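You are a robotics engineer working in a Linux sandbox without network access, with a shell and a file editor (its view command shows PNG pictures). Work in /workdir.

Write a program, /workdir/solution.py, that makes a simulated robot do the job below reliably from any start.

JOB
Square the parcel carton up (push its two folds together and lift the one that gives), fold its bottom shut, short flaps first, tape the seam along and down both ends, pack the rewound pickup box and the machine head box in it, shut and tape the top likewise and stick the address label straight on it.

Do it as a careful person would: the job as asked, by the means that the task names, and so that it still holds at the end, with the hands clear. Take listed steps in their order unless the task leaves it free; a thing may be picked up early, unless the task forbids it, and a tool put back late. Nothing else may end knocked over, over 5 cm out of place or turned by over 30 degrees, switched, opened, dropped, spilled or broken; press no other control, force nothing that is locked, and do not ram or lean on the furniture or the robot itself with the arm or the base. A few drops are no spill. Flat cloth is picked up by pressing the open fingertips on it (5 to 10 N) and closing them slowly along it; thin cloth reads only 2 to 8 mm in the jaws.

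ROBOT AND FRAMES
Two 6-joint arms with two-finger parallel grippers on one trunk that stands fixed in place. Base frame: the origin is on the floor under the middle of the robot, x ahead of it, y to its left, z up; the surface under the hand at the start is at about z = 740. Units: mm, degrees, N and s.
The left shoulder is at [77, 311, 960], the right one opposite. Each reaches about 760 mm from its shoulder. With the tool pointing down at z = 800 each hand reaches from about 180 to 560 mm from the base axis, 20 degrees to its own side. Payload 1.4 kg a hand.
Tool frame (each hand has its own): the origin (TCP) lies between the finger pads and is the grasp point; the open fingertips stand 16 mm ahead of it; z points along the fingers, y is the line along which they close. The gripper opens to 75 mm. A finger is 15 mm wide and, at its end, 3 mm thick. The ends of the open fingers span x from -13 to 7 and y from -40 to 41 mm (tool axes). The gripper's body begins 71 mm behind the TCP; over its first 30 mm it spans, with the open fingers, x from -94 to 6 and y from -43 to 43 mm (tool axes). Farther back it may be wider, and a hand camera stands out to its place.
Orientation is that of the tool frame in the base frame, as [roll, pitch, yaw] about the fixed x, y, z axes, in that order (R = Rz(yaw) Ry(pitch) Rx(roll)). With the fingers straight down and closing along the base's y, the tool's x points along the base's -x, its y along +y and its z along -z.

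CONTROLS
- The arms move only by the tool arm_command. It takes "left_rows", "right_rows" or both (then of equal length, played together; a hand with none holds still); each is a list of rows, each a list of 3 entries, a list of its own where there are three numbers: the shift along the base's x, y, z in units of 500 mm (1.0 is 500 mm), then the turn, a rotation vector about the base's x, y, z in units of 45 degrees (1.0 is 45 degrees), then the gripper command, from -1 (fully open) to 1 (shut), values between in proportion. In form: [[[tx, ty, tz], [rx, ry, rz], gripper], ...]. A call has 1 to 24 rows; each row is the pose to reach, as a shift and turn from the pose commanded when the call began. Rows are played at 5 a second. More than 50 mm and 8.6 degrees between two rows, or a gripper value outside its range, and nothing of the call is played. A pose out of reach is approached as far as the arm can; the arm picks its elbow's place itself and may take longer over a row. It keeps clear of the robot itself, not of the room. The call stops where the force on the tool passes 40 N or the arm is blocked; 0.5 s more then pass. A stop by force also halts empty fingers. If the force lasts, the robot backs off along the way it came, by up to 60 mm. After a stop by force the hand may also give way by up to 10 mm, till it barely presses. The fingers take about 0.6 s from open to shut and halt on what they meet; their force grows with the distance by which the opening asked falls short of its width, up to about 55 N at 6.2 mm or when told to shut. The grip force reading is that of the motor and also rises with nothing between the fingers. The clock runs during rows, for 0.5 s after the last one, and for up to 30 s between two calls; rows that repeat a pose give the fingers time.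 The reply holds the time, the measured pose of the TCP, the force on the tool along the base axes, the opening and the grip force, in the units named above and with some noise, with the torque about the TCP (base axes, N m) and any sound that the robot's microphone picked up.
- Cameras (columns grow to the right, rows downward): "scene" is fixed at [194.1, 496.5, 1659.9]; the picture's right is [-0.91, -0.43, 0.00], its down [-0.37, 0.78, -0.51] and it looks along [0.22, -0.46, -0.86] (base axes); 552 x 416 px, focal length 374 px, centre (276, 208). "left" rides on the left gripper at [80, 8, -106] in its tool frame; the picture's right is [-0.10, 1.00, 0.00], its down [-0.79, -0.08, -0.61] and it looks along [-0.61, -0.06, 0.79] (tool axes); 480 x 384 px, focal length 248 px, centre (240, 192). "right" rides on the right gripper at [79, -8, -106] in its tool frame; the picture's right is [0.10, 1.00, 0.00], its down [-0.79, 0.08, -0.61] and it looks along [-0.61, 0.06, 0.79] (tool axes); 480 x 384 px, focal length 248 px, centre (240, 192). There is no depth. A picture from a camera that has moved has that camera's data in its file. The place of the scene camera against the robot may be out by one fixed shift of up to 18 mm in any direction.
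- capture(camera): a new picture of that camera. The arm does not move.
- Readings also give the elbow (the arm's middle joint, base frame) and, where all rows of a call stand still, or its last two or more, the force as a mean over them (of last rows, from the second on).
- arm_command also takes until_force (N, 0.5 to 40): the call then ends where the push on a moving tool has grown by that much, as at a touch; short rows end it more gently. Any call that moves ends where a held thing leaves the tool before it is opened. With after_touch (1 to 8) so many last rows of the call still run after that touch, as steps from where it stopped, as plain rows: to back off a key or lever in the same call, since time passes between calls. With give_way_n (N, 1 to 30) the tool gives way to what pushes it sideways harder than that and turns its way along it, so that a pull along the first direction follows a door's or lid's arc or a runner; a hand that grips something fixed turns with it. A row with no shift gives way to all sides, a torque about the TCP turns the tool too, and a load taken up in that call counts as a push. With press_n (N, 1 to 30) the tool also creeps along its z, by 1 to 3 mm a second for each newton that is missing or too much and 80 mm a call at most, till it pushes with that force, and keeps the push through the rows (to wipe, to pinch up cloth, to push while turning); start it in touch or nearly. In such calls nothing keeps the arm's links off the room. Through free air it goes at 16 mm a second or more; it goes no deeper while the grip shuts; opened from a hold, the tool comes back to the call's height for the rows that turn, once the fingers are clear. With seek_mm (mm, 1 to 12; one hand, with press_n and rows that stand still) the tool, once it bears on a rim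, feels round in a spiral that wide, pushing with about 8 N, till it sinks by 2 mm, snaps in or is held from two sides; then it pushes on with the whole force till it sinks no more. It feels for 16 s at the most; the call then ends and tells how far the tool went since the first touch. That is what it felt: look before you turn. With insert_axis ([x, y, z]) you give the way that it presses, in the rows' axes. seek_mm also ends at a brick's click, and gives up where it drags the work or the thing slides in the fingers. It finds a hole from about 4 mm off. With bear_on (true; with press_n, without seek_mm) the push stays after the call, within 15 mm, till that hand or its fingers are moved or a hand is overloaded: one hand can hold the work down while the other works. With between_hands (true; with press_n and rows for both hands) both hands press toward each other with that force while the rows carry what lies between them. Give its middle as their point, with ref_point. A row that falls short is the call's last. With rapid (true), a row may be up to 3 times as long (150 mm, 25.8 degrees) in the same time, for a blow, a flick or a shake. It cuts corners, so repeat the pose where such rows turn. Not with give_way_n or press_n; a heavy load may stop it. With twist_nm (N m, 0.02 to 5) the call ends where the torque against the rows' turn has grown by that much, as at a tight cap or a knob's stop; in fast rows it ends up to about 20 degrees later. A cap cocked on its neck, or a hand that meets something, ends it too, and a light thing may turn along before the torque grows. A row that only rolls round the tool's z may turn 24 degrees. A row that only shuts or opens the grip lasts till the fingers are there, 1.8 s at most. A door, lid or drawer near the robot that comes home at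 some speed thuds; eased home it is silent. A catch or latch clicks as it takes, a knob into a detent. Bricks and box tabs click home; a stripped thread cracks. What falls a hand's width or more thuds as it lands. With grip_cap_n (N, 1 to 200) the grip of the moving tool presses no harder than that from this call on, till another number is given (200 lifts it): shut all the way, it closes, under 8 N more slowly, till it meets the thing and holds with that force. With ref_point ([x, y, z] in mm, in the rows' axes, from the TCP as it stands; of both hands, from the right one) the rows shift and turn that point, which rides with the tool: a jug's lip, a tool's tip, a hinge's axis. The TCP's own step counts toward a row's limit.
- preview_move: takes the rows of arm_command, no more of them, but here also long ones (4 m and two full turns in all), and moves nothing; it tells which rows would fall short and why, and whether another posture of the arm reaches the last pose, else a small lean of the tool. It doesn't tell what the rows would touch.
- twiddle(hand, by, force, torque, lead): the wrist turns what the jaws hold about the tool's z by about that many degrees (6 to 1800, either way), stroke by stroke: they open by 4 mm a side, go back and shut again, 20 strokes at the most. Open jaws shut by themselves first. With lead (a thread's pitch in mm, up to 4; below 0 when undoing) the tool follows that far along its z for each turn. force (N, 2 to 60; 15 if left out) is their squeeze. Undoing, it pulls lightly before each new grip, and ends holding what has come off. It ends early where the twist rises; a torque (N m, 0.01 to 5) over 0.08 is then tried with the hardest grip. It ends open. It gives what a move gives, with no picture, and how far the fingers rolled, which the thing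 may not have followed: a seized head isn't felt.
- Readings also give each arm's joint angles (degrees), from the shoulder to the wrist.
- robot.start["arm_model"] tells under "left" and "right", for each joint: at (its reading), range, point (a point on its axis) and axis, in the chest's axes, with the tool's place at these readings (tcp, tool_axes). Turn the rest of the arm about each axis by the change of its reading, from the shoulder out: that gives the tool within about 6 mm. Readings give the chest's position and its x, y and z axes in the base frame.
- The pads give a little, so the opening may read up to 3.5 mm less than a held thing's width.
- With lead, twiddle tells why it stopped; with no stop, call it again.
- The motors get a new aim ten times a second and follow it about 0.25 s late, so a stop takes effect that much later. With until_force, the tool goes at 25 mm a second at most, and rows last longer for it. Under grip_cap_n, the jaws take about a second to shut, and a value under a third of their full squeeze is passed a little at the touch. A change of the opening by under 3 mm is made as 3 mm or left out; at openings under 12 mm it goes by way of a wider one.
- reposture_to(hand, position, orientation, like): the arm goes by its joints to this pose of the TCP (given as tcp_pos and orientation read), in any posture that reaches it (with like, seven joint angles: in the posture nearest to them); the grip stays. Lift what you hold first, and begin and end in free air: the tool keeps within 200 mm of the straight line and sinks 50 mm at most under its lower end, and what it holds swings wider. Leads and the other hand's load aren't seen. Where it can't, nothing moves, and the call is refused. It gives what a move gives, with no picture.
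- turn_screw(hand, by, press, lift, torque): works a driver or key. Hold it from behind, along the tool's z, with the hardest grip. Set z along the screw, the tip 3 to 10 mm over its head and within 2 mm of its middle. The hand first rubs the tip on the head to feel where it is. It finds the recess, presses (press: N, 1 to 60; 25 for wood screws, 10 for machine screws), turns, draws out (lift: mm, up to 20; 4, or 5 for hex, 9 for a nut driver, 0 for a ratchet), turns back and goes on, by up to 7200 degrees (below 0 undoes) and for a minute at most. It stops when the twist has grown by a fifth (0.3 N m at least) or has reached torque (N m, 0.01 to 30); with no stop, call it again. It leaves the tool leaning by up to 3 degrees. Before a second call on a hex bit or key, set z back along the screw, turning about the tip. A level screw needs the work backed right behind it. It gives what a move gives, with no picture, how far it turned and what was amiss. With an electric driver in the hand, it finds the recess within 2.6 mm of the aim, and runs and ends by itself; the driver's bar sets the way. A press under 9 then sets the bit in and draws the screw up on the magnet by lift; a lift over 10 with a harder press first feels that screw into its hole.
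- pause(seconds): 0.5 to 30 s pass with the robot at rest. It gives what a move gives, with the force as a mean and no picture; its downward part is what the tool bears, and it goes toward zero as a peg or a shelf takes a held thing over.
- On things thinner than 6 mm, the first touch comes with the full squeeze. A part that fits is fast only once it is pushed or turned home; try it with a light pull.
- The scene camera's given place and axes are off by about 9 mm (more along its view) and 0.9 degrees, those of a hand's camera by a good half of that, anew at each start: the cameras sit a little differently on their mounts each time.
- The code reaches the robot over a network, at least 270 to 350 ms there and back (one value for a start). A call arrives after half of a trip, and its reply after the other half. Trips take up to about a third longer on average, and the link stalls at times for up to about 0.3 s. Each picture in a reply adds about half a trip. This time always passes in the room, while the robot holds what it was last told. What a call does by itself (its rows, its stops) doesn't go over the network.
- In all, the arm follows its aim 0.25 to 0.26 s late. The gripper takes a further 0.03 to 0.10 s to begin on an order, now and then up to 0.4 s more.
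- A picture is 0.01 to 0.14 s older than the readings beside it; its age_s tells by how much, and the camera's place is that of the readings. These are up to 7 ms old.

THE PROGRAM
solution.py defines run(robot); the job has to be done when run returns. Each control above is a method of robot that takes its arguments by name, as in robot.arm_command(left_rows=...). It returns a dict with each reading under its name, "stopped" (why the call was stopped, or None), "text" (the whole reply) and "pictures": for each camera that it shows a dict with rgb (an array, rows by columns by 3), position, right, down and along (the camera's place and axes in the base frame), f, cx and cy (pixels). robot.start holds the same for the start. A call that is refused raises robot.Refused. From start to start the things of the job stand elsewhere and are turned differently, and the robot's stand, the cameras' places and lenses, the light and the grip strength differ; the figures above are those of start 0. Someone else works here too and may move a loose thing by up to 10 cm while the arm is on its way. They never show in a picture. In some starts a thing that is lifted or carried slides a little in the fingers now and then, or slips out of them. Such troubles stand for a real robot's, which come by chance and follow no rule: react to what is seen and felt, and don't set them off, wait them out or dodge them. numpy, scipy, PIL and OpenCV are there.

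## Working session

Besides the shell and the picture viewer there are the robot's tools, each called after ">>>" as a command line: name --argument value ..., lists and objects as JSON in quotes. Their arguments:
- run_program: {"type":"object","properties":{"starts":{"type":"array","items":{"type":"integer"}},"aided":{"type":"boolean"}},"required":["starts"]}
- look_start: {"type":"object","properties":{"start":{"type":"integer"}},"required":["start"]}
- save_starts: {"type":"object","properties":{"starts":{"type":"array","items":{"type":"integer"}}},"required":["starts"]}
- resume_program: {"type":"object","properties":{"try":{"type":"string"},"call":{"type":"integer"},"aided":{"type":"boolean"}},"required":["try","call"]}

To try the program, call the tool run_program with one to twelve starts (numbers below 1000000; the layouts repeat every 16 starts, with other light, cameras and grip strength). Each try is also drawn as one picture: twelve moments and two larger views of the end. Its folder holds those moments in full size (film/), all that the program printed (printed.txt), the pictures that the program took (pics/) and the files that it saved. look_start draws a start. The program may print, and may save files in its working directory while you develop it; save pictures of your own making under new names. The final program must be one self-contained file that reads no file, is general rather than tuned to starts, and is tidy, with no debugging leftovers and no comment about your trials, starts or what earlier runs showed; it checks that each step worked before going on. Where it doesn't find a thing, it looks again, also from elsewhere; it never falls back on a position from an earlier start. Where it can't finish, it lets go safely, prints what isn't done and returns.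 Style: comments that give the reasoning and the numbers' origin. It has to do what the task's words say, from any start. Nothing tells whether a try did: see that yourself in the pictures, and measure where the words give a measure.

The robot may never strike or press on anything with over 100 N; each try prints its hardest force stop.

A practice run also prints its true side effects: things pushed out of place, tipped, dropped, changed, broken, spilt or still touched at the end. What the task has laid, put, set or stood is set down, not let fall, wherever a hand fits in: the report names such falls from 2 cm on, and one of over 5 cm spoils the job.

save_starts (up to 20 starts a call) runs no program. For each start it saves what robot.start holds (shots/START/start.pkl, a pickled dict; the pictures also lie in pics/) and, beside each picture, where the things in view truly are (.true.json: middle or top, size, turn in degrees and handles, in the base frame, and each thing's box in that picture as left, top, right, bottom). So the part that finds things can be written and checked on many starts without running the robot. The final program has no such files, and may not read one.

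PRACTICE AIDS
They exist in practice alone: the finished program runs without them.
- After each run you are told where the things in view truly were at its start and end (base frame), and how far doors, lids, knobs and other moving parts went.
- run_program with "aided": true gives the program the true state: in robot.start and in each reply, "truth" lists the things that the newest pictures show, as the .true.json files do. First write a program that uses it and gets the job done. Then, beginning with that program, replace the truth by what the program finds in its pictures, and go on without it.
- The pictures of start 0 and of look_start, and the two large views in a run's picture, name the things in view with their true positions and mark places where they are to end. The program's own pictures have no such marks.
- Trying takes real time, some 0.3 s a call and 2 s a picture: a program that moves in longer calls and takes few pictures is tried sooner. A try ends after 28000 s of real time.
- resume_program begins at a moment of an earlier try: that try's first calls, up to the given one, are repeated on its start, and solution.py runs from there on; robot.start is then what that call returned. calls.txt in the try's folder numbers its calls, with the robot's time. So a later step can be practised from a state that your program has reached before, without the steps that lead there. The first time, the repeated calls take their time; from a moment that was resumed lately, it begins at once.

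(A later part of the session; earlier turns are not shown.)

```bash
cd /workdir && sed -n 1080,1300p job.py
```

```text
        self.planned(hand, best_place, (*place.p, azimuth(place.R[:, 0]), *grip), score)
        self.park(OTHER[hand], self.goods[name].p, place.p, ways=self.taking(hand, place, grip))
        self.take_box(hand, name, grip)
        self.put_box(hand, [Pose(place.p + Z * 28, place.R), place])
        self.look_at(name, hand)

    # ------------------------------------------------------------ the label

    def stick_label(self):
        """Peels the label off by the end that overhangs the feeder's lip, and lays it on a long flap."""
        def grip(skew, roll, tilt, back=0):
            """In the label's frame, x toward the feeder. The lip lies 20 mm from the free end."""
            tip = V(-43 - 6.5 * abs(sin(skew)), -np.clip(skew / 60, -1, 1) * 20, 0) - heading(skew) * back
            return Pose(*at_tip(tip, tool(skew, tilt, roll))[:2])

        def target(along, flap, turn):
            return Pose(self.carton.top(along, flap * 27), self.carton.R @ Rz(turn))

        def peeling(skew, roll, tilt, *_):
            near, at = (Way(*within(self.label, grip(skew, roll, tilt, back)), 30) for back in (45, 0))
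            return [near, at, Way(at.p + self.label.R @ V(-30, 0, 50), at.R, 0)]

        def laid(skew, roll, tilt, *place):
            course = laying(target(*place), grip(skew, roll, tilt))
            return [course[0], raised(course[2], 9), raised(course[3], 9)]

        def labelling(skew, roll, tilt, *lay):
            return peeling(skew, roll, tilt) + laid(skew, roll, *lay)

        def ease(hand):
            """Of each grip, the room that its best way of peeling and its best way of laying leave."""
            return np.minimum(*[self.rate(hand, [path(*g, *o) for g in grips for o in ways], self.room('carton', 'overhang'),
                                          [self.carton.block(CARD)]).reshape(len(grips), -1).max(1)
                                for path, ways in ((peeling, grid(tilts)), (laid, lays))])

        def cost(skew, roll, tilt, laid_tilt, along, *_):
            """The nearer the fingers are to level, the less the label is bent."""
            return abs(skew) / 30 + (70 - tilt) / 10 + (80 - laid_tilt) / 2.5 + abs(along) / 25

        # Coming from the side, the finger's straight edge has to face the feeder.
        grips = [(skew, roll) for skew, roll in grid(range(-105, 106, 15), (90, -90)) if skew * roll <= 0]
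        tilts, lays = (45, 58, 70), grid((55, 68, 80), (-36, 0, 36), (1, -1), (0, 180))
        for last in False, False, False, True:
            room = {hand: ease(hand) for hand in HANDS}
            hand = max(HANDS, key=lambda hand: min(room[hand].max(), 10))
            if last or room[hand].max() > 6:
                break
            self.swing(azimuth(self.carton.R[:, 0]) - 25)
        options = [(*g, tilt, *lay) for g, mm in zip(grips, room[hand]) if mm > min(room[hand].max(), 22) - 5
                   for tilt in tilts for lay in lays]
        skew, roll, tilt, laid_tilt, *place = option = self.plan(
            hand, labelling, options, self.room('carton', 'overhang'), [self.carton.block(CARD)], cost)
        self.park(OTHER[hand], self.carton.c, self.label.p, ways=labelling(*option)[2:4])
        self.go(hand, peeling(*option)[0])
        self.confirm('feeder', hand)
        self.move(hand, *peeling(*option)[:2], step=10)
        self.note('at label')
        self.grip(hand, 0)
        self.move(hand, peeling(*option)[2], step=6)
        self.landmarks.pop('feeder', None)
        self.things.pop('overhang', None)
        self.note('peeled')
        self.lay_label(hand, grip(skew, roll, tilt), grip(skew, roll, laid_tilt), target(*place))

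    def lay_label(self, hand, taken, hold, goal):
        """The label hardly sticks till it is pressed, and is laid anew if it is askew. It clings to the
        finger, too, so the other hand presses on it while that leaves."""
        corners = np.array(grid((-57, 57), (-38, 38), (0,))) - np.outer([0, 0, 1, 1], Z * 70)
        aim = goal
        for last in False, False, True:
            course = laying(aim, hold)
            self.carries[hand] = (corners - taken.p) @ taken.R, np.zeros(4)
            self.go(hand, course[0])
            self.carries[hand] = None
            self.move(hand, *course[1:], step=8)
            label = self.see_laid_label(goal)
            self.note('laid')
            ends = (label.p + np.outer((-57, 57), label.R[:, 0]) - self.carton.c) @ self.carton.R
            if last or (abs(ends[:, :2]) < HALF[:2] - (2, 39)).all() and label.R[:, 0] @ goal.R[:, 0] > cos(2.7):
                break
            self.move(hand, *course[::-1], step=10)
            aim = within(goal, within(inverse(label), aim))
        self.label_on = label
        try:
            self.dab(label, [(42, 0), (28, 0)], [OTHER[hand]])
        except Trouble as trouble:
            self.troubled(trouble)
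        self.note('pinned')
        self.grip(hand, 14)
        self.shift(hand, -course[-1].R[:, 2] * V(1, 1, 0) * 30, step=6)
        self.shift(hand, Z * 50, step=20)
        self.move(OTHER[hand], raised(self.want[OTHER[hand]], 30))
        self.note('released')

    def dab(self, label, places, hands):
        """Presses on these places of the label and stays on the last. Returns which of the hands does it."""
        def dabbing(az, tilt, roll):
            return [at_tip(label.p + label.R @ V(x, y, up - 1), tool(az, tilt, roll), -Z * 6 * (not up))
                    for x, y in places for up in (12, 0, 12)][:-1]

        options, boxes, near = grid(range(-180, 180, 30), (15, 30, 45, 60), (-90, 0, 90)), self.room('carton'), self.things['carton']
        hand = max(hands, key=lambda hand: self.rate(hand, [dabbing(*option) for option in options], boxes, near).max())
        option = self.plan(hand, dabbing, options, boxes + self.arm(OTHER[hand]), near, lambda az, tilt, roll: tilt / 10)
        self.go(hand, raised(dabbing(*option)[0], 20))
        self.move(hand, *dabbing(*option), step=12)
        return hand

    def press_label(self):
        """Dabs the label down where it is seen to lie, and sees that it has stayed there."""
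        self.find('label', reach=45)
        hand = self.dab(self.label_on, [(0, 0), (42, 24), (42, -24), (-42, -24), (-42, 24)], HANDS)
        self.move(hand, raised(self.want[hand], 60))
        self.note('labelled')
        self.find('carton')
        self.find('label', reach=45)
        if abs(self.label_on.R[:, 0] @ self.carton.R[:, 0]) < cos(6):
            print('The label is not quite straight.')

    # ------------------------------------------------------------ the whole job

    def choose_spot(self):
        """Both arms work best on a carton near the robot, its seam about toward the left shoulder.
        It must stand on the table, clear of the board, with room for the gun at its left end."""
        board, feeder = self.things['board'], self.things['feeder']
        outline = np.array(grid((-114, -57, 0, 57, 114), (-79, 0, 79), (0,)))

        def seam(x, y):
            return azimuth(BASE['left'] - V(x, y, 0)) + 1

        def cost(x, y):
            carton = Carton(V(x, y, TABLE + ON_BOTTOM), Rz(seam(x, y)), ON_BOTTOM, 0)
            foot = V(x, y, TABLE + 10) + outline @ carton.R.T
            tight = (max(32 - clearance(foot, 0, board, 0), 0)
                     + max(55 - clearance(np.vstack([carton.at(150, 0, -14), foot]), 0, feeder, 0), 0))
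            # Swung round to be laid over, it also slides some 20 mm to the left.
            swung = carton.at(-105, 0, 10 - ON_BOTTOM) + (outline + X * 125) @ Rz(98).T
            arm = arm_balls('right', *within(taping(carton, 135, -13, 39), TAPING), 22)[:2]
            return (np.hypot(x - 157, y) + 10 * tight + max(10 - clearance(swung, 0, board + feeder, 0), 0)
                    + 2 * max(20 - clearance(*arm, BODY, 0), 0))

        x, y = min(grid(max(self.edge + 92, 360) + V(0, 15, 30), range(-300, -119, 10)), key=lambda o: cost(*o))
        self.spot, self.seam = V(x, y, TABLE), seam(x, y)

    def next_step(self):
        """What is to be done follows from what has been seen, so a step that hasn't worked comes up again."""
        carton, flaps = self.carton, self.flaps
        if self.gun_home is None:
            return self.turn_gun,
        place = self.gun_home if self.checked == 2 else self.gun_rest
        astray = (np.linalg.norm(middle_of('gun', place) - middle_of('gun', self.gun)) > 25
                  or self.gun.R[:, 0] @ place.R[:, 0] < cos(14))
        if self.holding and (self.held['right'] or not astray or self.rate_gun(TAPING, self.gun) > 5):
            return self.tape,
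        if self.checked < self.taped:
            return self.check_strip,
        if self.taped == 2 and 'press_label' not in self.done:
            return (self.press_label,) if self.label_on else (self.stick_label,)
        if astray:
            return self.move_gun, place
        if self.taped == 2:
            return None
        if carton is None:
            return self.square_up,
        if carton.R[2, 2] < .5:
            return self.stand_up,
        if self.taped and carton.foot == ON_FLAPS:
            return (self.swing, 98) if azimuth(carton.R[:, 0]) > 108 and self.done[-2:] != ['swing'] * 2 else (self.roll_over,)
        unfolded = [side for side in ('left', 'right') if flaps[side] < 50]
        if self.off_spot(*[(28, 4.5), (45, 14), (28, 9)][len(unfolded)]):
            return self.bring_to_spot,
        for side, most in ('far', 30), ('near', 14):
            if unfolded and side in self.pinched or flaps[side] > (7 if unfolded else most):
                return self.flare, side
        if self.taped and len(self.packed) < len(GOODS):
            return self.pack,
        return (self.fold_short, unfolded[0]) if unfolded else (self.shut,)

    def let_go_safely(self):
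        """Takes all force off, and sets down what a hand carries. A hand that keeps the flaps shut stays."""
        self.stretch = .06
        for hand in HANDS[self.holding:]:
            name = self.held[hand]
            if name and self.opening(hand) < (10 if name == 'gun' else GOODS[name][1] - 6.5):
                self.unload(hand, within(Pose(*self.pose(hand)), inverse(self.hold)))
                self.lost.add(name)
            if not self.held[hand]:
                self.load[hand], self.carries[hand] = (0.0, 0 * Z), None
            self.move(hand, Way(*self.pose(hand), push=FREE))
            if not self.held[hand] and self.opening(hand) > .9:
                self.grip(hand, min(self.opening(hand) + 30, 75))
        for hand in HANDS[self.holding:]:
            if clearance(*arm_balls(hand, *self.want[hand][:3])[:2], self.room()) < 20:
                self.move(hand, backed(raised(self.want[hand], 25), 25 * (not self.held[hand])), step=15)
        for hand, name in self.held.items():
            if name in GOODS:
                self.put_box(hand, [Pose(self.goods[name].p + Z * 28, self.goods[name].R), self.goods[name]])
            elif name and not self.holding:
                self.put_gun(self.gun_home if self.checked == 2 and self.rate_gun(self.hold, self.gun_home) > 5 else self.gun_rest)

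    def regroup(self):
        self.let_go_safely()
        for name in sorted(self.lost - {'carton'}):
            self.find(name, HANDS[self.holding:], 220)
            if name in GOODS and self.in_carton(self.goods[name].p):
                self.count_packed(name)
        if not self.holding:
            self.find('carton')

    def work(self, step=None):
        tries, failures, step = Counter(), Counter(), step or self.next_step()
        while step:
            key = step[0].__name__, self.taped, len(self.packed), *[arg for arg in step[1:] if isinstance(arg, str)]
            tries[key] += 1
            if tries[key] > {'square_up': 8, 'bring_to_spot': 8, 'tape': 7, 'pack': 9, 'stick_label': 4, 'regroup': 20}.get(key[0], 5):
                raise Trouble(f'{key[0]} does not succeed')
            if self.reply['time'] > 2400:  # nearly twice what the steps take in all
                raise Trouble('too much has gone wrong')
            self.setbacks = failures[key]
            self.begin(step)
            try:
                step[0](*step[1:])
```

```bash
cd /workdir && ls runs | tail -20 && ls runs/099* | head -40
```

```text
098_start10
098_start12
098_start16
098_start21
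098_start26
098_start28
098_start3
098_start5
099_start160
099_start161
099_start162
099_start164
099_start165
099_start166
099_start167
099_start170
099_start171
099_start172
099_start173
099_start175
runs/099_start160:
calls.txt
film
film.png
pics
printed.txt
solution.py

runs/099_start161:
calls.txt
film
film.png
pics
printed.txt
solution.py

runs/099_start162:
calls.txt
film
film.png
pics
printed.txt
solution.py

runs/099_start164:
calls.txt
film
film.png
pics
printed.txt
solution.py

runs/099_start165:
calls.txt
film
film.png
pics
printed.txt
solution.py
```

```bash
cd /workdir && grep -n "def \|^class " core.py plan.py watch.py | head -150
```

```text
core.py:17:def V(*a):
core.py:27:def unit(v):
core.py:31:def sin(deg):
core.py:35:def cos(deg):
core.py:39:def exp(turn):
core.py:44:def log(R):
core.py:48:def Rz(deg):
core.py:52:def heading(deg):
core.py:56:def azimuth(v):
core.py:60:def wrap(deg, period=360):
core.py:64:def cross(a, b):
core.py:68:def frame(z, x):
core.py:75:def blend(A, B, t):
core.py:82:def tool(az, tilt, roll=0):
core.py:90:def box_distance(P, box):
core.py:107:def ik(hand, p, R):
core.py:113:    def in_plane(v):
core.py:116:    def point(r, z):
core.py:137:def fk(hand, q):
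core.py:151:def jacobian(hand, q):
core.py:164:def wrench(force, arm=0 * Z):
core.py:170:def hand_points(hand, opening):
core.py:185:def arm_balls(hand, p, R, opening):
core.py:198:def clearance(P, radii, boxes, floor=TABLE):
core.py:206:def arm_boxes(hand, p, R, opening):
core.py:218:def find_route(hand, start, goal, opening, boxes, held=None):
core.py:221:    def room(q):
core.py:229:    def leg(a, b):
core.py:232:    def free(q):
core.py:282:def fill(last, way):
core.py:287:class Arms:
core.py:293:    def __init__(self, robot):
core.py:300:    def call(self, name, **args):
core.py:307:    def heard(self, sound):
core.py:313:    def reading(self, hand):
core.py:317:    def pose(self, hand):
core.py:321:    def opening(self, hand):
core.py:324:    def weight(self, hand, R):
core.py:328:    def command(self, hand, way):
core.py:336:    def line(self, hand, ways, step=35, turn=7, start=None):
core.py:350:    def play(self, paths):
core.py:382:    def rows(self, hand, poses):
core.py:387:    def reaches(self, hand, ways, then=()):
core.py:403:    def recover(self, moving):
core.py:413:    def set_command(self, hand, p, R):
core.py:425:    def move(self, hand, *ways, step=35, turn=7):
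core.py:428:    def move_both(self, left, right, step=35, turn=7):
core.py:432:    def shift(self, hand, by, step=35):
core.py:435:    def settle(self, hand):
core.py:443:    def grip(self, hand, opening):
core.py:446:    def error(self, hand):
core.py:451:    def exerted(self, hand, point=TIP):
plan.py:6:class Trouble(Exception):
plan.py:10:class Moved(Trouble):
plan.py:14:def insist(hand, room, purpose):
plan.py:20:class Planner(Arms):
plan.py:23:    def __init__(self, robot):
plan.py:30:    def room(self, *skip):
plan.py:33:    def arm(self, hand, *ways):
plan.py:37:    def rate(self, hand, paths, boxes, touched=(), held=None):
plan.py:54:    def plan(self, hand, path, options, boxes, touched=(), cost=None, held=None, then=()):
plan.py:66:    def planned(self, hand, path, option, score):
plan.py:69:    def route(self, hand, way, boxes):
plan.py:73:    def go(self, hand, way):
plan.py:87:    def play(self, paths):
plan.py:93:    def against(self, hand, ways, step=8):
plan.py:102:    def park(self, hand, *points, ways=()):
plan.py:107:        def parking(az, out, up, tilt):
plan.py:110:        def cost(*option):
watch.py:25:def sure(found, mm=12, seen=.3):
watch.py:30:def middle_of(name, pose):
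watch.py:34:def camera_errors(hand, p, R, camera):
watch.py:41:def table_edge(views):
watch.py:51:def clutter(views, known, edge, around):
watch.py:66:class Watcher(Planner):
watch.py:67:    def __init__(self, robot):
watch.py:76:    def view(self, camera, hands=HANDS):
watch.py:97:    def learn(self, views):
watch.py:109:    def glance(self, hand, target, distance=350, bearing=0, dip=80):
watch.py:115:        def viewing(az, slope, far, roll):
watch.py:127:    def scenery(self, name=None):
watch.py:136:    def in_carton(self, point):
watch.py:139:    def resting(self, name, x, y):
watch.py:145:    def survey(self):
watch.py:172:    def make_room(self, hand, point):
watch.py:177:    def expected(self, name, places):
watch.py:191:    def search(self, views, places):
watch.py:212:        def everything(edge, *values):
watch.py:222:    def sighted(self, name, found):
watch.py:225:    def put(self, name, x, y, yaw):
watch.py:249:    def lay_flat(self, x, y, yaw, angle):
watch.py:255:    def fit_carton(self, views, reach, carton, flaps):
watch.py:258:        def model(x, y, az, angle, *flaps):
watch.py:278:    def postures(self):
watch.py:292:    def locate(self, name, views, reach, any_posture=False):
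watch.py:304:            def box(x, y, yaw):
watch.py:316:    def put_carton(self, carton, x, y, az, angle, *flaps):
watch.py:323:    def look_at(self, name, *hands):
watch.py:342:    def confirm(self, name, *hands):
watch.py:348:    def whereabouts(self, name):
watch.py:353:    def find(self, name, hands=HANDS, reach=130):
watch.py:375:    def allow_for_carton(self):
watch.py:379:    def strip_contrast(self, hand):
watch.py:393:    def grip_on_box(self, hand, name, hold):
watch.py:395:        def slid(*values):
watch.py:398:        def model(*values):
watch.py:409:    def see_laid_label(self, goal):
watch.py:421:    def tape_aside(self, gun):
```

```bash
cd /workdir && tail -30 runs/099_start160/calls.txt | cut -c1-220; cat runs/099_start160/printed.txt | tail -20
```

```text
629 1342.9 s preview_move
630 1347.1 s arm_command
631 1352.8 s arm_command
632 1358.4 s arm_command
633 1359.7 s arm_command
634 1361.2 s arm_command
635 1361.5 s preview_move
636 1362.5 s arm_command
637 1362.8 s preview_move
638 1368.1 s arm_command
639 1368.4 s capture
640 1369.1 s preview_move
641 1370.2 s arm_command
642 1370.5 s preview_move
643 1371.5 s arm_command
644 1371.9 s capture
645 1377.9 s arm_command
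646 1380.8 s arm_command
647 1381.2 s capture
648 1381.6 s capture
649 1384.4 s arm_command
650 1386.2 s arm_command
651 1387.8 s arm_command
652 1391.3 s arm_command
653 1393.3 s arm_command
654 1394.6 s arm_command
655 1396.7 s arm_command
656 1398.4 s arm_command
657 1398.8 s capture
658 1399.3 s capture
348 s: shut
431 s: tape
560 s: check strip
586 s: swing
616 s: roll over
659 s: stand up
705 s: flare far
734 s: pack
771 s: pack
822 s: pack
856 s: pack
905 s: fold short left
932 s: fold short right
958 s: shut
1042 s: tape
1164 s: check strip
1193 s: stick label
1323 s: press label
1372 s: move gun
The parcel is packed, taped and labelled.
```

```bash
cd /workdir && sed -n 275,470p core.py && sed -n 1,125p plan.py
```

```text
# A wanted state of a hand: TCP, axes, opening (mm) and the wrench that it is to exert.
Way = namedtuple('Way', 'p R opening push', defaults=(None,) * 4)
FREE = np.zeros(6)


def fill(last, way):
    """What a way leaves out stays as it was."""
    return Way(*(a if b is None else b for a, b in zip(last, way)))


class Arms:
    """Plays wanted poses on the robot. The joints are springs, so a push or a carried weight
    is made by commanding each joint beyond its wanted angle by torque / stiffness."""

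    stretch = .06

    def __init__(self, robot):
        self.robot, self.reply, self.sounds = robot, robot.start, []
        self.load = {h: (0.0, 0 * Z) for h in HANDS}
        self.bias = {h: np.zeros(15) for h in HANDS}  # of the joints (degrees), the arm's place (mm) and its camera's seat
        self.sent, self.adrift = {h: self.reading(h) for h in HANDS}, set()  # commanded poses; those known only roughly
        self.want = {h: Way(*self.pose(h), 75, FREE) for h in HANDS}

    def call(self, name, **args):
        reply = getattr(self.robot, name)(**args)
        if 'left_tcp_pos' in reply:
            self.reply = reply
        self.sounds += re.findall(r'\w+', ' '.join(re.findall(r'heard:(.*)', reply['text'])))
        return reply

    def heard(self, sound):
        """How often this sound has come since it was last asked for."""
        count = self.sounds.count(sound)
        self.sounds = [other for other in self.sounds if other != sound]
        return count

    def reading(self, hand):
        R = Rotation.from_euler('xyz', self.reply[hand + '_orientation'], degrees=True).as_matrix()
        return np.array(self.reply[hand + '_tcp_pos'], float), R

    def pose(self, hand):
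        p, R = fk(hand, ik(hand, *self.reading(hand))[0] + self.bias[hand][:6])
        return p + self.bias[hand][6:9], R

    def opening(self, hand):
        return self.reply[hand + '_opening']

    def weight(self, hand, R):
        newtons, middle = self.load[hand]
        return wrench(newtons * Z, R @ middle)

    def command(self, hand, way):
        q = ik(hand, way.p - self.bias[hand][6:9], way.R)[0] - self.bias[hand][:6]
        J = jacobian(hand, q)
        bend = J.T @ (way.push + self.weight(hand, way.R)) / STIFFNESS
        # The robot calls an arm blocked once its command lies some 75 mm from it.
        bend *= self.stretch / max(self.stretch, np.linalg.norm(J[:3] @ bend))
        return fk(hand, np.clip(q + np.degrees(bend), Q_MIN + 1, Q_MAX - 1))

    def line(self, hand, ways, step=35, turn=7, start=None):
        """Rows along straight lines through these ways; what a way leaves out stays as it was."""
        rows, last = [], start or self.want[hand]
        for way in ways:
            way = fill(last, way)
            spin = log(way.R @ last.R.T)
            n = int(np.ceil(max(1, np.linalg.norm(way.p - last.p) / step, np.linalg.norm(spin) / turn,
                                np.linalg.norm(way.push[:3] - last.push[:3]) / 2.5)))
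            for t in np.arange(1, n + 1) / n:
                rows.append(Way(last.p + (way.p - last.p) * t, exp(spin * t) @ last.R, way.opening,
                                last.push + (way.push - last.push) * t))
            last = way
        return rows

    def play(self, paths):
        """Plays rows for one hand or both together; returns why it was stopped, or None."""
        paths = {h: list(itertools.accumulate(rows, fill, initial=self.want[h]))[1:] for h, rows in paths.items()}
        n = max(len(rows) for rows in paths.values())
        steps, last = [], dict(self.sent)
        for i in range(n):
            ways = {h: rows[min(i, len(rows) - 1)] for h, rows in paths.items()}
            poses = {h: self.command(h, way) for h, way in ways.items()}
            parts = int(np.ceil(max(max(1, np.linalg.norm(p - last[h][0]) / 48,
                                        np.linalg.norm(log(R @ last[h][1].T)) / 8.3)
                                    for h, (p, R) in poses.items())))
            for t in np.arange(1, parts + 1) / parts:
                steps.append({h: (last[h][0] + (p - last[h][0]) * t, blend(last[h][1], R, t), ways[h])
                              for h, (p, R) in poses.items()})
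            last.update(poses)
        for i in range(0, len(steps), 24):
            chunk = steps[i:i + 24]
            rows = {h + '_rows': self.rows(h, [(*s[h][:2], s[h][2].opening) for s in chunk]) for h in paths}
            try:
                reply = self.call('arm_command', **rows)
            except self.robot.Refused as refusal:
                reply = {**self.call('pause', seconds=.5), 'stopped': str(refusal)}
            for h in paths:
                self.sent[h], self.want[h] = chunk[-1][h][:2], chunk[-1][h][2]
            if reply['stopped'] or 'as far as the arm can' in reply['text']:
                idle = {h: [self.want[h]] for h in HANDS if h not in paths and self.want[h].push.any()}
                self.recover(paths)
                if idle:
                    self.play(idle)
                return reply['stopped'] or 'out of reach'
        return None

    def rows(self, hand, poses):
        p0, R0 = self.sent[hand]
        return [[((p - p0) / 500).tolist(), (log(R @ R0.T) / 45).tolist(), float(np.clip(1 - opening / 37.5, -1, 1))]
                for p, R, opening in poses]

    def reaches(self, hand, ways, then=()):
        """Asks the robot whether its own guard would let the hand take these ways, and then the other
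        hand those. Three rows lead there, and don't count."""
        commands = [self.command(hand, fill(self.want[hand], way)) for way in ways[:12]]
        start, goal = ik(hand, *self.sent[hand])[0], ik(hand, *commands[0])[0]
        poses = {hand: list(zip(*fk(hand, start + (goal - start) * V(.25, .5, .75)[:, None]))) + commands}
        if then:
            other = OTHER[hand]
            poses[other] = [self.sent[other]] * len(poses[hand]) + [self.command(other, way) for way in then]
            poses[hand] += commands[-1:] * len(then)
        try:
            reply = self.call('preview_move', **{h + '_rows': self.rows(h, [(*c, 0) for c in poses[h]]) for h in poses})
        except self.robot.Refused:
            return True
        return all(int(row) <= 3 for row in re.findall(r"row (\d+): the arm would meet", reply['text']))

    def recover(self, moving):
        """After a stop the commanded poses aren't told, so they are set anew to where the hands are."""
        for h in HANDS:
            self.want[h] = Way(*self.pose(h), self.want[h].opening, FREE)
            if not self.set_command(h, *self.reading(h)) and h in moving:
                # The motors' torque then shows it roughly.
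                q = ik(h, *self.reading(h))[0]
                felt = np.r_[self.reply[h + '_contact_force'], self.reply[h + '_torque']]
                self.sent[h] = fk(h, q - np.degrees(jacobian(h, q).T @ felt / STIFFNESS))

    def set_command(self, hand, p, R):
        """Commands a pose outright. Near the other arm or the body the robot refuses that."""
        try:
            self.call('reposture_to', hand=hand, position=p.tolist(), like=self.reply[hand + '_joint angles'],
                      orientation=Rotation.from_matrix(R).as_euler('xyz', degrees=True).tolist())
        except self.robot.Refused:
            self.adrift.add(hand)
            return False
        self.sent[hand] = p, R
        self.adrift.discard(hand)
        return True

    def move(self, hand, *ways, step=35, turn=7):
        return self.play({hand: self.line(hand, ways, step, turn)})

    def move_both(self, left, right, step=35, turn=7):
        return self.play({'left': self.line('left', left, step, turn),
                          'right': self.line('right', right, step, turn)})

    def shift(self, hand, by, step=35):
        return self.move(hand, Way(self.want[hand].p + by), step=step)

    def settle(self, hand):
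        """Friction can stop a stretched arm 20 mm short, so it is sent on by what it lacks."""
        goal = self.want[hand].p
        for _ in range(3):
            lack = goal - self.pose(hand)[0]
            if np.linalg.norm(lack) > 7:
                self.shift(hand, unit(lack) * min(np.linalg.norm(lack), 10))

    def grip(self, hand, opening):
        return self.play({hand: [Way(opening=opening)] * 3})

    def error(self, hand):
        """How far the hand is from where it is wanted: shift (mm) and turn (degrees)."""
        (p, R), want = self.pose(hand), self.want[hand]
        return p - want.p, log(R @ want.R.T)

    def exerted(self, hand, point=TIP):
        """The force (N) that the hand exerts at this point of the tool, from the springs' deflection."""
        p, R = self.reading(hand)
        q = ik(hand, p, R)[0]
        J = jacobian(hand, q)
        torque = STIFFNESS * np.radians(ik(hand, *self.sent[hand])[0] - q) - J.T @ self.weight(hand, R)
        A = J.T @ np.array([wrench(e, R @ point) for e in np.eye(3)]).T
        friction = V(.8, .8, .8, .15, .15, .15)
        return np.linalg.lstsq(A / friction[:, None], torque / friction, rcond=None)[0]
from eyes import *


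# ---------------------------------------------------------------- planning

class Trouble(Exception):
    """A step didn't work."""


class Moved(Trouble):
    """A thing isn't where it was."""


def insist(hand, room, purpose):
    """An overlap of 6 mm is within the reserve that the boxes round the things have."""
    if room < -6:
        raise Trouble(f'the {hand} hand finds no room for {purpose}')


class Planner(Arms):
    """Chooses among ways of doing a thing by the room that they leave, and travels round what is known."""

    def __init__(self, robot):
        super().__init__(robot)
        self.things = {}  # name: the boxes that it takes up
        self.carries = {h: None for h in HANDS}  # balls round what a hand holds, in its axes
        self.eye = np.array(robot.start['pictures']['scene']['position']) if 'scene' in robot.start['pictures'] else None
        self.setbacks = 0  # how often the present step has failed

    def room(self, *skip):
        return BODY + [box for name, boxes in self.things.items() if name not in skip for box in boxes]

    def arm(self, hand, *ways):
        """The arm at these ways, or where it is; the robot's own guard wants 40 mm between the hands."""
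        return [box for way in ways or [self.want[hand]] for box in grown(arm_boxes(hand, *way[:3]), 12)]

    def rate(self, hand, paths, boxes, touched=(), held=None):
        """The least of joint margin and clearance along each path. Only the fingertips may come
        near the touched boxes, which are given for all ways of a path at once or for each one."""
        p, R = (np.array([[way[i] for way in path] for path in paths]) for i in (0, 1))
        score = 1.5 * ik(hand, p, R)[1].min(1)
        able = score > 0
        for k, way in enumerate(paths[0]):
            P, radii, _ = arm_balls(hand, p[able, k], R[able, k], way.opening)
            palm = np.r_[hand_points(hand, 0)[0][:, 2] < -30, [True] * 6]
            near = touched[k] if touched and isinstance(touched[0], list) else touched
            gap = np.minimum(clearance(P, radii, boxes, -1e3), clearance(P[:, palm], radii[palm], near) + 4)
            if held is not None:
                load = p[able, k, None] + held[0] @ np.swapaxes(R[able, k], 1, 2)
                gap = np.minimum(gap, clearance(load, held[1], boxes, -1e3))
            score[able] = np.minimum(score[able], gap)
        return score

    def plan(self, hand, path, options, boxes, touched=(), cost=None, held=None, then=()):
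        """The option whose path has the most room; beyond 22 mm (15 degrees) only its cost counts."""
        score = self.rate(hand, [path(*option) for option in options], boxes, touched, held)
        merit = (np.minimum(score, 22) + .02 * np.minimum(score, 50) + 3 * np.minimum(score - 4, 0)
                 - [cost(*option) if cost else 0 for option in options])
        if self.setbacks > 1:  # what has failed twice is tried a little differently
            merit += np.random.default_rng(self.setbacks).normal(0, 1.5, len(options))
        ranked = np.argsort(-merit)[:8]
        best = next((i for i in ranked if score[i] > -6 and self.reaches(hand, path(*options[i]), then)), ranked[0])
        self.planned(hand, path, options[best], score[best])
        return options[best]

    def planned(self, hand, path, option, score):
        insist(hand, score, path.__name__)

    def route(self, hand, way, boxes):
        ways = self.want[hand], fill(self.want[hand], way)
        return find_route(hand, *[ik(hand, w.p, w.R)[0] for w in ways], max(w.opening for w in ways), boxes, self.carries[hand])

    def go(self, hand, way):
        """Through free air, round everything that is known."""
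        way = fill(self.want[hand], way)
        for _ in range(3):
            route = self.route(hand, way, self.room() + self.arm(OTHER[hand]))
            if route is None:
                break
            route = np.vstack([route[1:-1:2], route[-1:]])
            if not self.play({hand: [Way(p, R, way.opening, FREE) for p, R in zip(*fk(hand, route))]}):
                if hand in self.adrift:
                    self.set_command(hand, *self.sent[hand])
                return
        raise Trouble(f'the {hand} hand finds no free way')

    def play(self, paths):
        stopped = super().play(paths)
        if stopped and stopped != 'out of reach':
            raise Trouble(stopped)
        return stopped

    def against(self, hand, ways, step=8):
        """Plays ways while the other hand, which holds the carton, takes up their level force."""
        rows, hold = self.line(hand, ways, step, 5), self.want[OTHER[hand]]
        holds = [hold._replace(push=hold.push + wrench(-w.push[:3] * V(1, 1, 0), (w.p - hold.p) * V(1, 1, 0)))
                 for w in rows]
        stopped = self.play({hand: rows, OTHER[hand]: holds})
        self.want[OTHER[hand]] = hold
        return stopped

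    def park(self, hand, *points, ways=()):
        """Takes a hand out of the scene camera's sight of these points, and off these ways of the other one."""
        side, now = 1 if hand == 'left' else -1, ik(hand, *self.want[hand][:2])[0]
        rays = np.array([unit(point - self.eye) for point in points])

        def parking(az, out, up, tilt):
            return [Way(BASE[hand] + heading(side * az) * out + Z * up, tool(side * az, tilt), 75)]

        def cost(*option):
            way = parking(*option)[0]
            P, radii, _ = arm_balls(hand, way.p, way.R, 75)
            gap = np.linalg.norm(np.cross(P[:, None] - self.eye, rays), axis=-1).min(1) - radii
            return np.maximum(40 - gap, 0).sum() / 10 + np.abs(ik(hand, way.p, way.R)[0] - now).max() / 15

        options = [(az, *rest) for az in range(-10, 81, 10) for rest in [(215, 10, 0), (260, 50, 10)]]
        boxes = self.room() + grown(self.arm(OTHER[hand], *ways), 25)
        self.go(hand, parking(*self.plan(hand, parking, options, boxes, cost=cost))[0])
```

```bash
cd /workdir && ls runs/098_start10 | head; for d in runs/098_* ; do echo == $d; grep -n -i "laid\|pinned\|released\|labelled" $d/log.txt | cut -c1-260 | tail -8; done 2>/dev/null | head -90; sed -n 405,421p watch.py
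```

```text
calls.txt
film
film.png
log.txt
pics
printed.txt
rec
solution.py
== runs/098_start0
== runs/098_start1
== runs/098_start10
== runs/098_start12
== runs/098_start16
== runs/098_start21
== runs/098_start26
== runs/098_start28
== runs/098_start3
== runs/098_start5
                     for start in [usual, *starts[:2]]), key=merit)
        self.sighted('hold', found)
        return slid(*found.values) if sure(found, 6) else hold

    def see_laid_label(self, goal):
        """Where the label is that a hand has brought down for this goal."""
        view, turns = self.view('scene'), grid(azimuth(goal.R[:, 0]) + np.arange(-16, 17, 8))
        found = seek([view], held_label_faces, turns, ON_PARCEL, goal.p, 40, LOOSE, self.scenery('label'))
        self.sighted('laid', found)
        if sure(found, 5, .4):
            return placed(*found.values[:2], goal.p[2], found.values[2])
        here, there = (view.judge(label_faces(at.p[2], *at.p[:2], azimuth(at.R[:, 0]))) for at in (goal, self.label))
        if (there[0] > .5 * there[1] if there[1] > .25 * there[2] else here[0] < .15 * here[1]):
            raise Trouble('the label has not come along')
        return goal

    def tape_aside(self, gun):
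```

```bash
cd /workdir && sed -n 1,60p job.py && for d in runs/099_*; do echo $d $(grep -i "label" $d/printed.txt | tr '\n' ';'); done
```

```text
from watch import *


# ---------------------------------------------------------------- grips and ways

def handle_grip(lean, along, turn):
    """The hand in the gun's frame, its jaws across the handle."""
    return Pose(V(along, 34.5, 0), exp(-Y * lean) @ DOWN @ Rz(turn))


CARRYING, TAPING = [handle_grip(lean, -212, 0) for lean in (10, 20, 30)], handle_grip(22, -195, 180)


def box_grip(lean, roll, along, turn, aslant=0):
    """The hand in the frame of a box's top, its jaws across the box."""
    return Pose(heading(turn) * along - Z * 5, exp(X * aslant) @ tool(turn, lean, roll))


# Grips with which the hand, seen from above, is short enough for the carton.
PACKING_GRIPS = [(*grip, turn) for grip in [(16, 180, 0), (30, 0, 15), (38, 0, 22), (45, 0, 28)] for turn in (0, 180)]


def taping(carton, along, up, tilt):
    """The gun with its roller on the seam's line, its handle rising by tilt toward where it goes."""
    t = carton.R[:, 0]
    return Pose(carton.top(along, 0, up), frame(cross(Z, t), -t * cos(tilt) - Z * sin(tilt)))


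def at_tip(point, R, force=0 * Z, opening=0, tip=TIP):
    """The way that brings this point of the tool to a place, where it exerts a force."""
    return Way(point - R @ tip, R, opening, wrench(force, R @ tip))


def backed(way, by, opening=None):
    """The same way, drawn back along the fingers."""
    return Way(way.p - way.R[:, 2] * by, way.R, way.opening if opening is None else opening, FREE)


def raised(way, by, opening=None):
    return Way(way.p + Z * by, way.R, way.opening if opening is None else opening, FREE)


def laying(goal, hold):
    """The label hangs, so its far end touches first; the hand goes back as it sinks, and draws it flat."""
    end = within(goal, hold)
    return [Way(end.p + goal.R @ V(on, 0, up), end.R, 0, FREE) for on, up in [(75, 95), (50, 50), (20, 14), (0, 6)]]


def fold_rise(flat, angle):
    """How far the right fold has swung when the walls stand at this angle; flat, they stand at 2 degrees."""
    return (flat.R[:, 0] * (cos(angle) - 1) + Z * max(sin(angle) - sin(2), 0)) * 150


def fold_way(flat, hand, option, fold, angle, newtons=0, down=0):
    """A fingertip at a fold of the lying carton. The left hand is shut, and leans away from the
    rising wall; the right one has the fold between its fingers."""
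    (tilt, skew, _), side = option, 1 if hand == 'left' else -1
    if hand == 'left':
        tilt, opening = np.interp(angle, (45, 90), (tilt, 44)), 0
    else:
runs/099_start160 1193 s: stick label;1323 s: press label;The parcel is packed, taped and labelled.;
runs/099_start161 1279 s: stick label;1334 s: press label;The parcel is packed, taped and labelled.;
runs/099_start162 1368 s: stick label;1416 s: press label;The parcel is packed, taped and labelled.;
runs/099_start164 1315 s: stick label;1368 s: press label;The parcel is packed, taped and labelled.;
runs/099_start165 1180 s: stick label;1237 s: press label;The parcel is packed, taped and labelled.;
runs/099_start166 1234 s: stick label;1285 s: press label;The parcel is packed, taped and labelled.;
runs/099_start167 1036 s: stick label;1082 s: press label;The parcel is packed, taped and labelled.;
runs/099_start170 1256 s: stick label;1383 s: press label;The parcel is packed, taped and labelled.;
runs/099_start171 1133 s: stick label;1192 s: press label;The parcel is packed, taped and labelled.;
runs/099_start172 1278 s: stick label;1348 s: press label;The parcel is packed, taped and labelled.;
runs/099_start173 1268 s: stick label;1323 s: press label;The parcel is packed, taped and labelled.;
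runs/099_start175 1112 s: stick label;1160 s: press label;The parcel is packed, taped and labelled.;
```

```bash
cd /workdir && for d in runs/097_* runs/096_*; do n=$(grep -c "labelled" $d/log.txt 2>/dev/null); if [ "$n" != "0" ]; then echo == $d; grep -i "laid\|labelled" $d/log.txt | cut -c1-200 | tail -6; fi; done 2>/dev/null | head -90; ls runs/099_start160/pics | tail -30
```

```text
== runs/097_start129
#334 t690 laid l:e[2 -1 5]F[1 -8 -0]o75 r:e[-5 5 13]F[3 8 -4]o75 | bB=90 fB=90 fT=7 lB=90 lW=90 rB=90 rT=-4 in[384 -244 923] y-75 t178
   see #693 laid 1v [424 -225 -81] err[-5 10 1] z[845.0, 875.0] askew 2 o0.64 i0.93 s0.86
#694 t1388 laid l:e[1 -4 11]F[1 -2 -1]o0 | bB=90 bT=90 fB=90 fT=90 lB=90 lT=90 lW=90 rB=90 rT=90 in[360 -248 748] y-60 t90
#715 t1434 labelled l:e[0 -1 -1]F[-0 0 1]o75 r:e[1 1 -3]F[-0 0 1]o0 
== runs/097_start130
#305 t640 laid l:e[1 -3 6]F[2 -8 -0]o75 r:e[-2 5 6]F[-1 7 -1]o75 | bB=90 fB=90 lB=90 lW=90 rB=90 in[377 -172 920] y-77 t180
   see #580 laid 1v [308 -156 -63] err[-0 5 -5] z[845.0, 865.0] askew -1 o1.00 i0.95 s0.61
#581 t1185 laid l:e[1 -0 4]F[0 -1 -1]o0 | bB=90 bT=90 fB=90 fT=90 lB=90 lT=90 lW=90 rB=90 rT=90 in[354 -179 748] y-57 t90
   see #585 laid 1v [309 -158 -56] err[-1 6 -3] z[845.0, 865.0] askew 4 o0.91 i0.95 s0.66
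#586 t1195 laid l:e[1 -2 3]F[-1 1 0]o0 | bB=90 bT=90 fB=90 fT=90 lB=90 lT=90 lW=90 rB=90 rT=90 in[354 -179 748] y-57 t90
#608 t1248 labelled l:e[0 -0 0]F[-0 -0 -0]o75 r:e[-0 -1 -3]F[-0 -0 2]o0 
== runs/097_start131
#295 t605 laid l:e[2 -3 12]F[2 -9 -2]o75 r:e[-3 2 7]F[-1 8 -1]o75 | bB=90 fB=90 lB=90 lW=90 rB=90 in[436 -84 907] y-74 t180
   see #556 laid 1v [382 -106 -54] err[-4 7 -1] z[845.0, 866.0] askew 0 o0.92 i0.99 s0.72
#557 t1108 laid l:e[2 -1 6]F[1 -1 -1]o0 | bB=90 bT=90 fB=90 fT=90 lB=90 lT=90 lW=90 rB=90 rT=90 in[361 -136 748] y-53 t90
#578 t1156 labelled l:e[1 0 -2]F[-0 -0 1]o75 r:e[0 1 -3]F[0 -0 1]o0 
== runs/097_start132
#311 t643 laid l:e[-0 -3 11]F[3 -10 -2]o75 r:e[1 1 4]F[-2 8 -1]o75 | bB=90 fB=90 lB=90 lW=90 rB=90 in[386 -117 901] y-79 t180
   see #653 laid 1v [403 -99 125] err[-5 -3 1] z[845.0, 875.0] askew -4 o0.76 i0.97 s0.91
#654 t1327 laid r:e[-1 1 7]F[0 1 -1]o0 | bB=90 bT=90 fB=90 fT=90 lB=90 lT=90 lW=90 rB=90 rT=90 in[389 -115 748] y-52 t90
   see #658 laid 1v [404 -100 129] err[-6 -3 1] z[845.0, 875.0] askew 0 o0.85 i0.97 s0.92
#659 t1337 laid r:e[-1 2 7]F[0 0 -1]o0 | bB=90 bT=90 fB=90 fT=90 lB=90 lT=90 lW=90 rB=90 rT=90 in[389 -115 748] y-52 t90
#680 t1387 labelled l:e[1 -1 -0]F[-0 0 0]o75 r:e[0 -0 -2]F[-0 -0 1]o0 
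== runs/097_start133
#299 t632 laid l:e[0 -2 6]F[2 -8 -1]o75 r:e[-1 4 9]F[-1 7 -2]o75 | bB=90 fB=90 lB=90 lW=90 rB=90 in[392 -126 930] y-77 t180
   see #602 laid 1v [347 -166 134] err[14 -14 7] z[842.0, 878.0] askew 1 o0.63 i0.85 s0.88
#603 t1222 laid r:e[0 1 2]F[0 0 -1]o0 | bB=90 bT=90 fB=90 fT=90 lB=90 lT=90 lW=90 rB=90 rT=90 in[355 -144 748] y-54 t90
   see #607 laid 1v [326 -146 125] err[8 -5 -0] z[842.0, 871.0] askew -2 o0.55 i0.90 s0.91
#608 t1234 laid r:e[2 1 3]F[-0 -0 -1]o0 | bB=90 bT=90 fB=90 fT=90 lB=90 lT=90 lW=90 rB=90 rT=90 in[355 -144 748] y-54 t90
#630 t1286 labelled l:e[1 -2 0]F[0 0 -0]o75 r:e[0 -0 -2]F[-0 0 1]o0 
== runs/097_start136
#354 t773 laid l:e[3 -4 9]F[1 -7 -0]o75 r:e[-5 2 1]F[-1 8 -0]o75 | bB=90 fB=90 lB=90 lW=90 rB=90 in[464 -138 941] y-78 t178
   see #652 laid 1v [423 -100 -53] err[2 3 1] z[845.0, 865.0] askew -1 o1.00 i1.00 s0.87
#653 t1423 laid l:e[0 -1 2]F[-0 -0 0]o0 | bB=90 bT=90 fB=90 fT=90 lB=90 lT=90 lW=90 rB=90 rT=90 in[419 -153 748] y-52 t90
#674 t1477 labelled l:e[2 -2 -0]F[-0 0 0]o75 r:e[-0 0 -2]F[-0 -0 1]o0 
== runs/097_start137
#308 t623 laid l:e[4 -3 8]F[1 -7 -0]o75 r:e[-2 3 4]F[-0 8 -0]o75 | bB=90 fB=90 lB=90 lW=90 rB=90 in[465 -114 936] y-78 t180
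   see #563 laid 1v [407 -88 -58] err[-8 -2 -7] z[845.0, 862.0] askew 0 o0.30 i0.98 s0.88 e3
#564 t1136 laid l:e[2 -2 4]F[-1 2 1]o0 | bB=90 bT=90 fB=90 fT=90 lB=90 lT=90 lW=90 rB=90 rT=90 in[419 -129 748] y-51 t90
#585 t1186 labelled l:e[0 -2 -1]F[-0 0 1]o75 r:e[1 -1 -5]F[-0 -0 2]o0 
== runs/097_start138
#310 t669 laid l:e[4 -4 10]F[1 -7 -1]o75 r:e[-1 2 5]F[-1 8 -1]o75 | bB=90 fB=90 lB=90 lW=90 rB=90 in[397 -110 933] y-78 t180
   see #684 laid 1v [406 -65 -87] err[-3 -3 0] z[845.0, 873.0] askew -8 o0.86 i0.96 s0.92
#685 t1405 laid l:e[1 -2 8]F[3 -2 -4]o0 | bB=90 bT=90 fB=90 fT=90 lB=90 lT=90 lW=90 rB=90 rT=90 in[352 -121 748] y-55 t90
   see #689 laid 1v [401 -15 -80] err[-4 35 3] z[845.0, 885.0] askew -8 o0.53 i0.55 s0.56 e5
#690 t1415 laid l:e[-0 -23 20]F[1 3 -2]o0 | bB=90 bT=90 fB=90 fT=90 lB=90 lT=90 lW=90 rB=90 rT=90 in[352 -121 748] y-55 t90
#711 t1467 labelled l:e[0 1 -1]F[-0 -0 1]o75 r:e[0 0 -6]F[-0 -1 2]o0 
== runs/097_start140
#442 t957 laid l:e[1 -2 11]F[2 -10 -1]o75 r:e[-5 2 12]F[5 9 -4]o75 | bB=90 bT=5 fB=90 lB=90 lW=90 rB=90 in[379 -250 918] y-76 t175
   see #720 laid 1v [328 -273 119] err[-7 -3 2] z[845.0, 876.0] askew -4 o0.94 i0.94 s0.91
#721 t1508 laid r:e[-2 4 9]F[1 1 -2]o0 | bB=90 bT=90 fB=90 fT=90 lB=90 lT=90 lW=90 rB=90 rT=90 in[359 -257 748] y-60 t90
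#743 t1561 labelled l:e[1 -1 -1]F[-0 0 1]o75 r:e[-0 1 -2]F[-0 0 2]o0 
== runs/097_start142
#304 t656 laid l:e[1 -1 5]F[2 -9 -0]o75 r:e[1 5 9]F[-2 7 -2]o75 | bB=90 fB=90 lB=90 lW=90 rB=90 in[379 -164 919] y-78 t180
   see #561 laid 1v [357 -168 -63] err[-5 -3 0] z[845.0, 865.0] askew -2 o0.86 i0.94 s0.93
#562 t1199 laid l:e[1 -4 8]F[0 -0 -1]o0 | bB=90 bT=90 fB=90 fT=90 lB=90 lT=90 lW=90 rB=90 rT=90 in[341 -171 748] y-60 t90
#586 t1257 labelled l:e[1 -2 -2]F[-0 1 1]o75 r:e[1 -1 -3]F[-0 -0 2]o0 
== runs/096_start1
621_scene.json
621_scene.png
622_right.json
622_right.png
629_scene.json
629_scene.png
635_scene.json
635_scene.png
636_left.json
636_left.png
643_scene.json
643_scene.png
647_scene.json
647_scene.png
651_scene.json
651_scene.png
665_scene.json
665_scene.png
676_scene.json
676_scene.png
681_scene.json
681_scene.png
684_scene.json
684_scene.png
685_right.json
685_right.png
694_scene.json
694_scene.png
695_right.json
695_right.png
```

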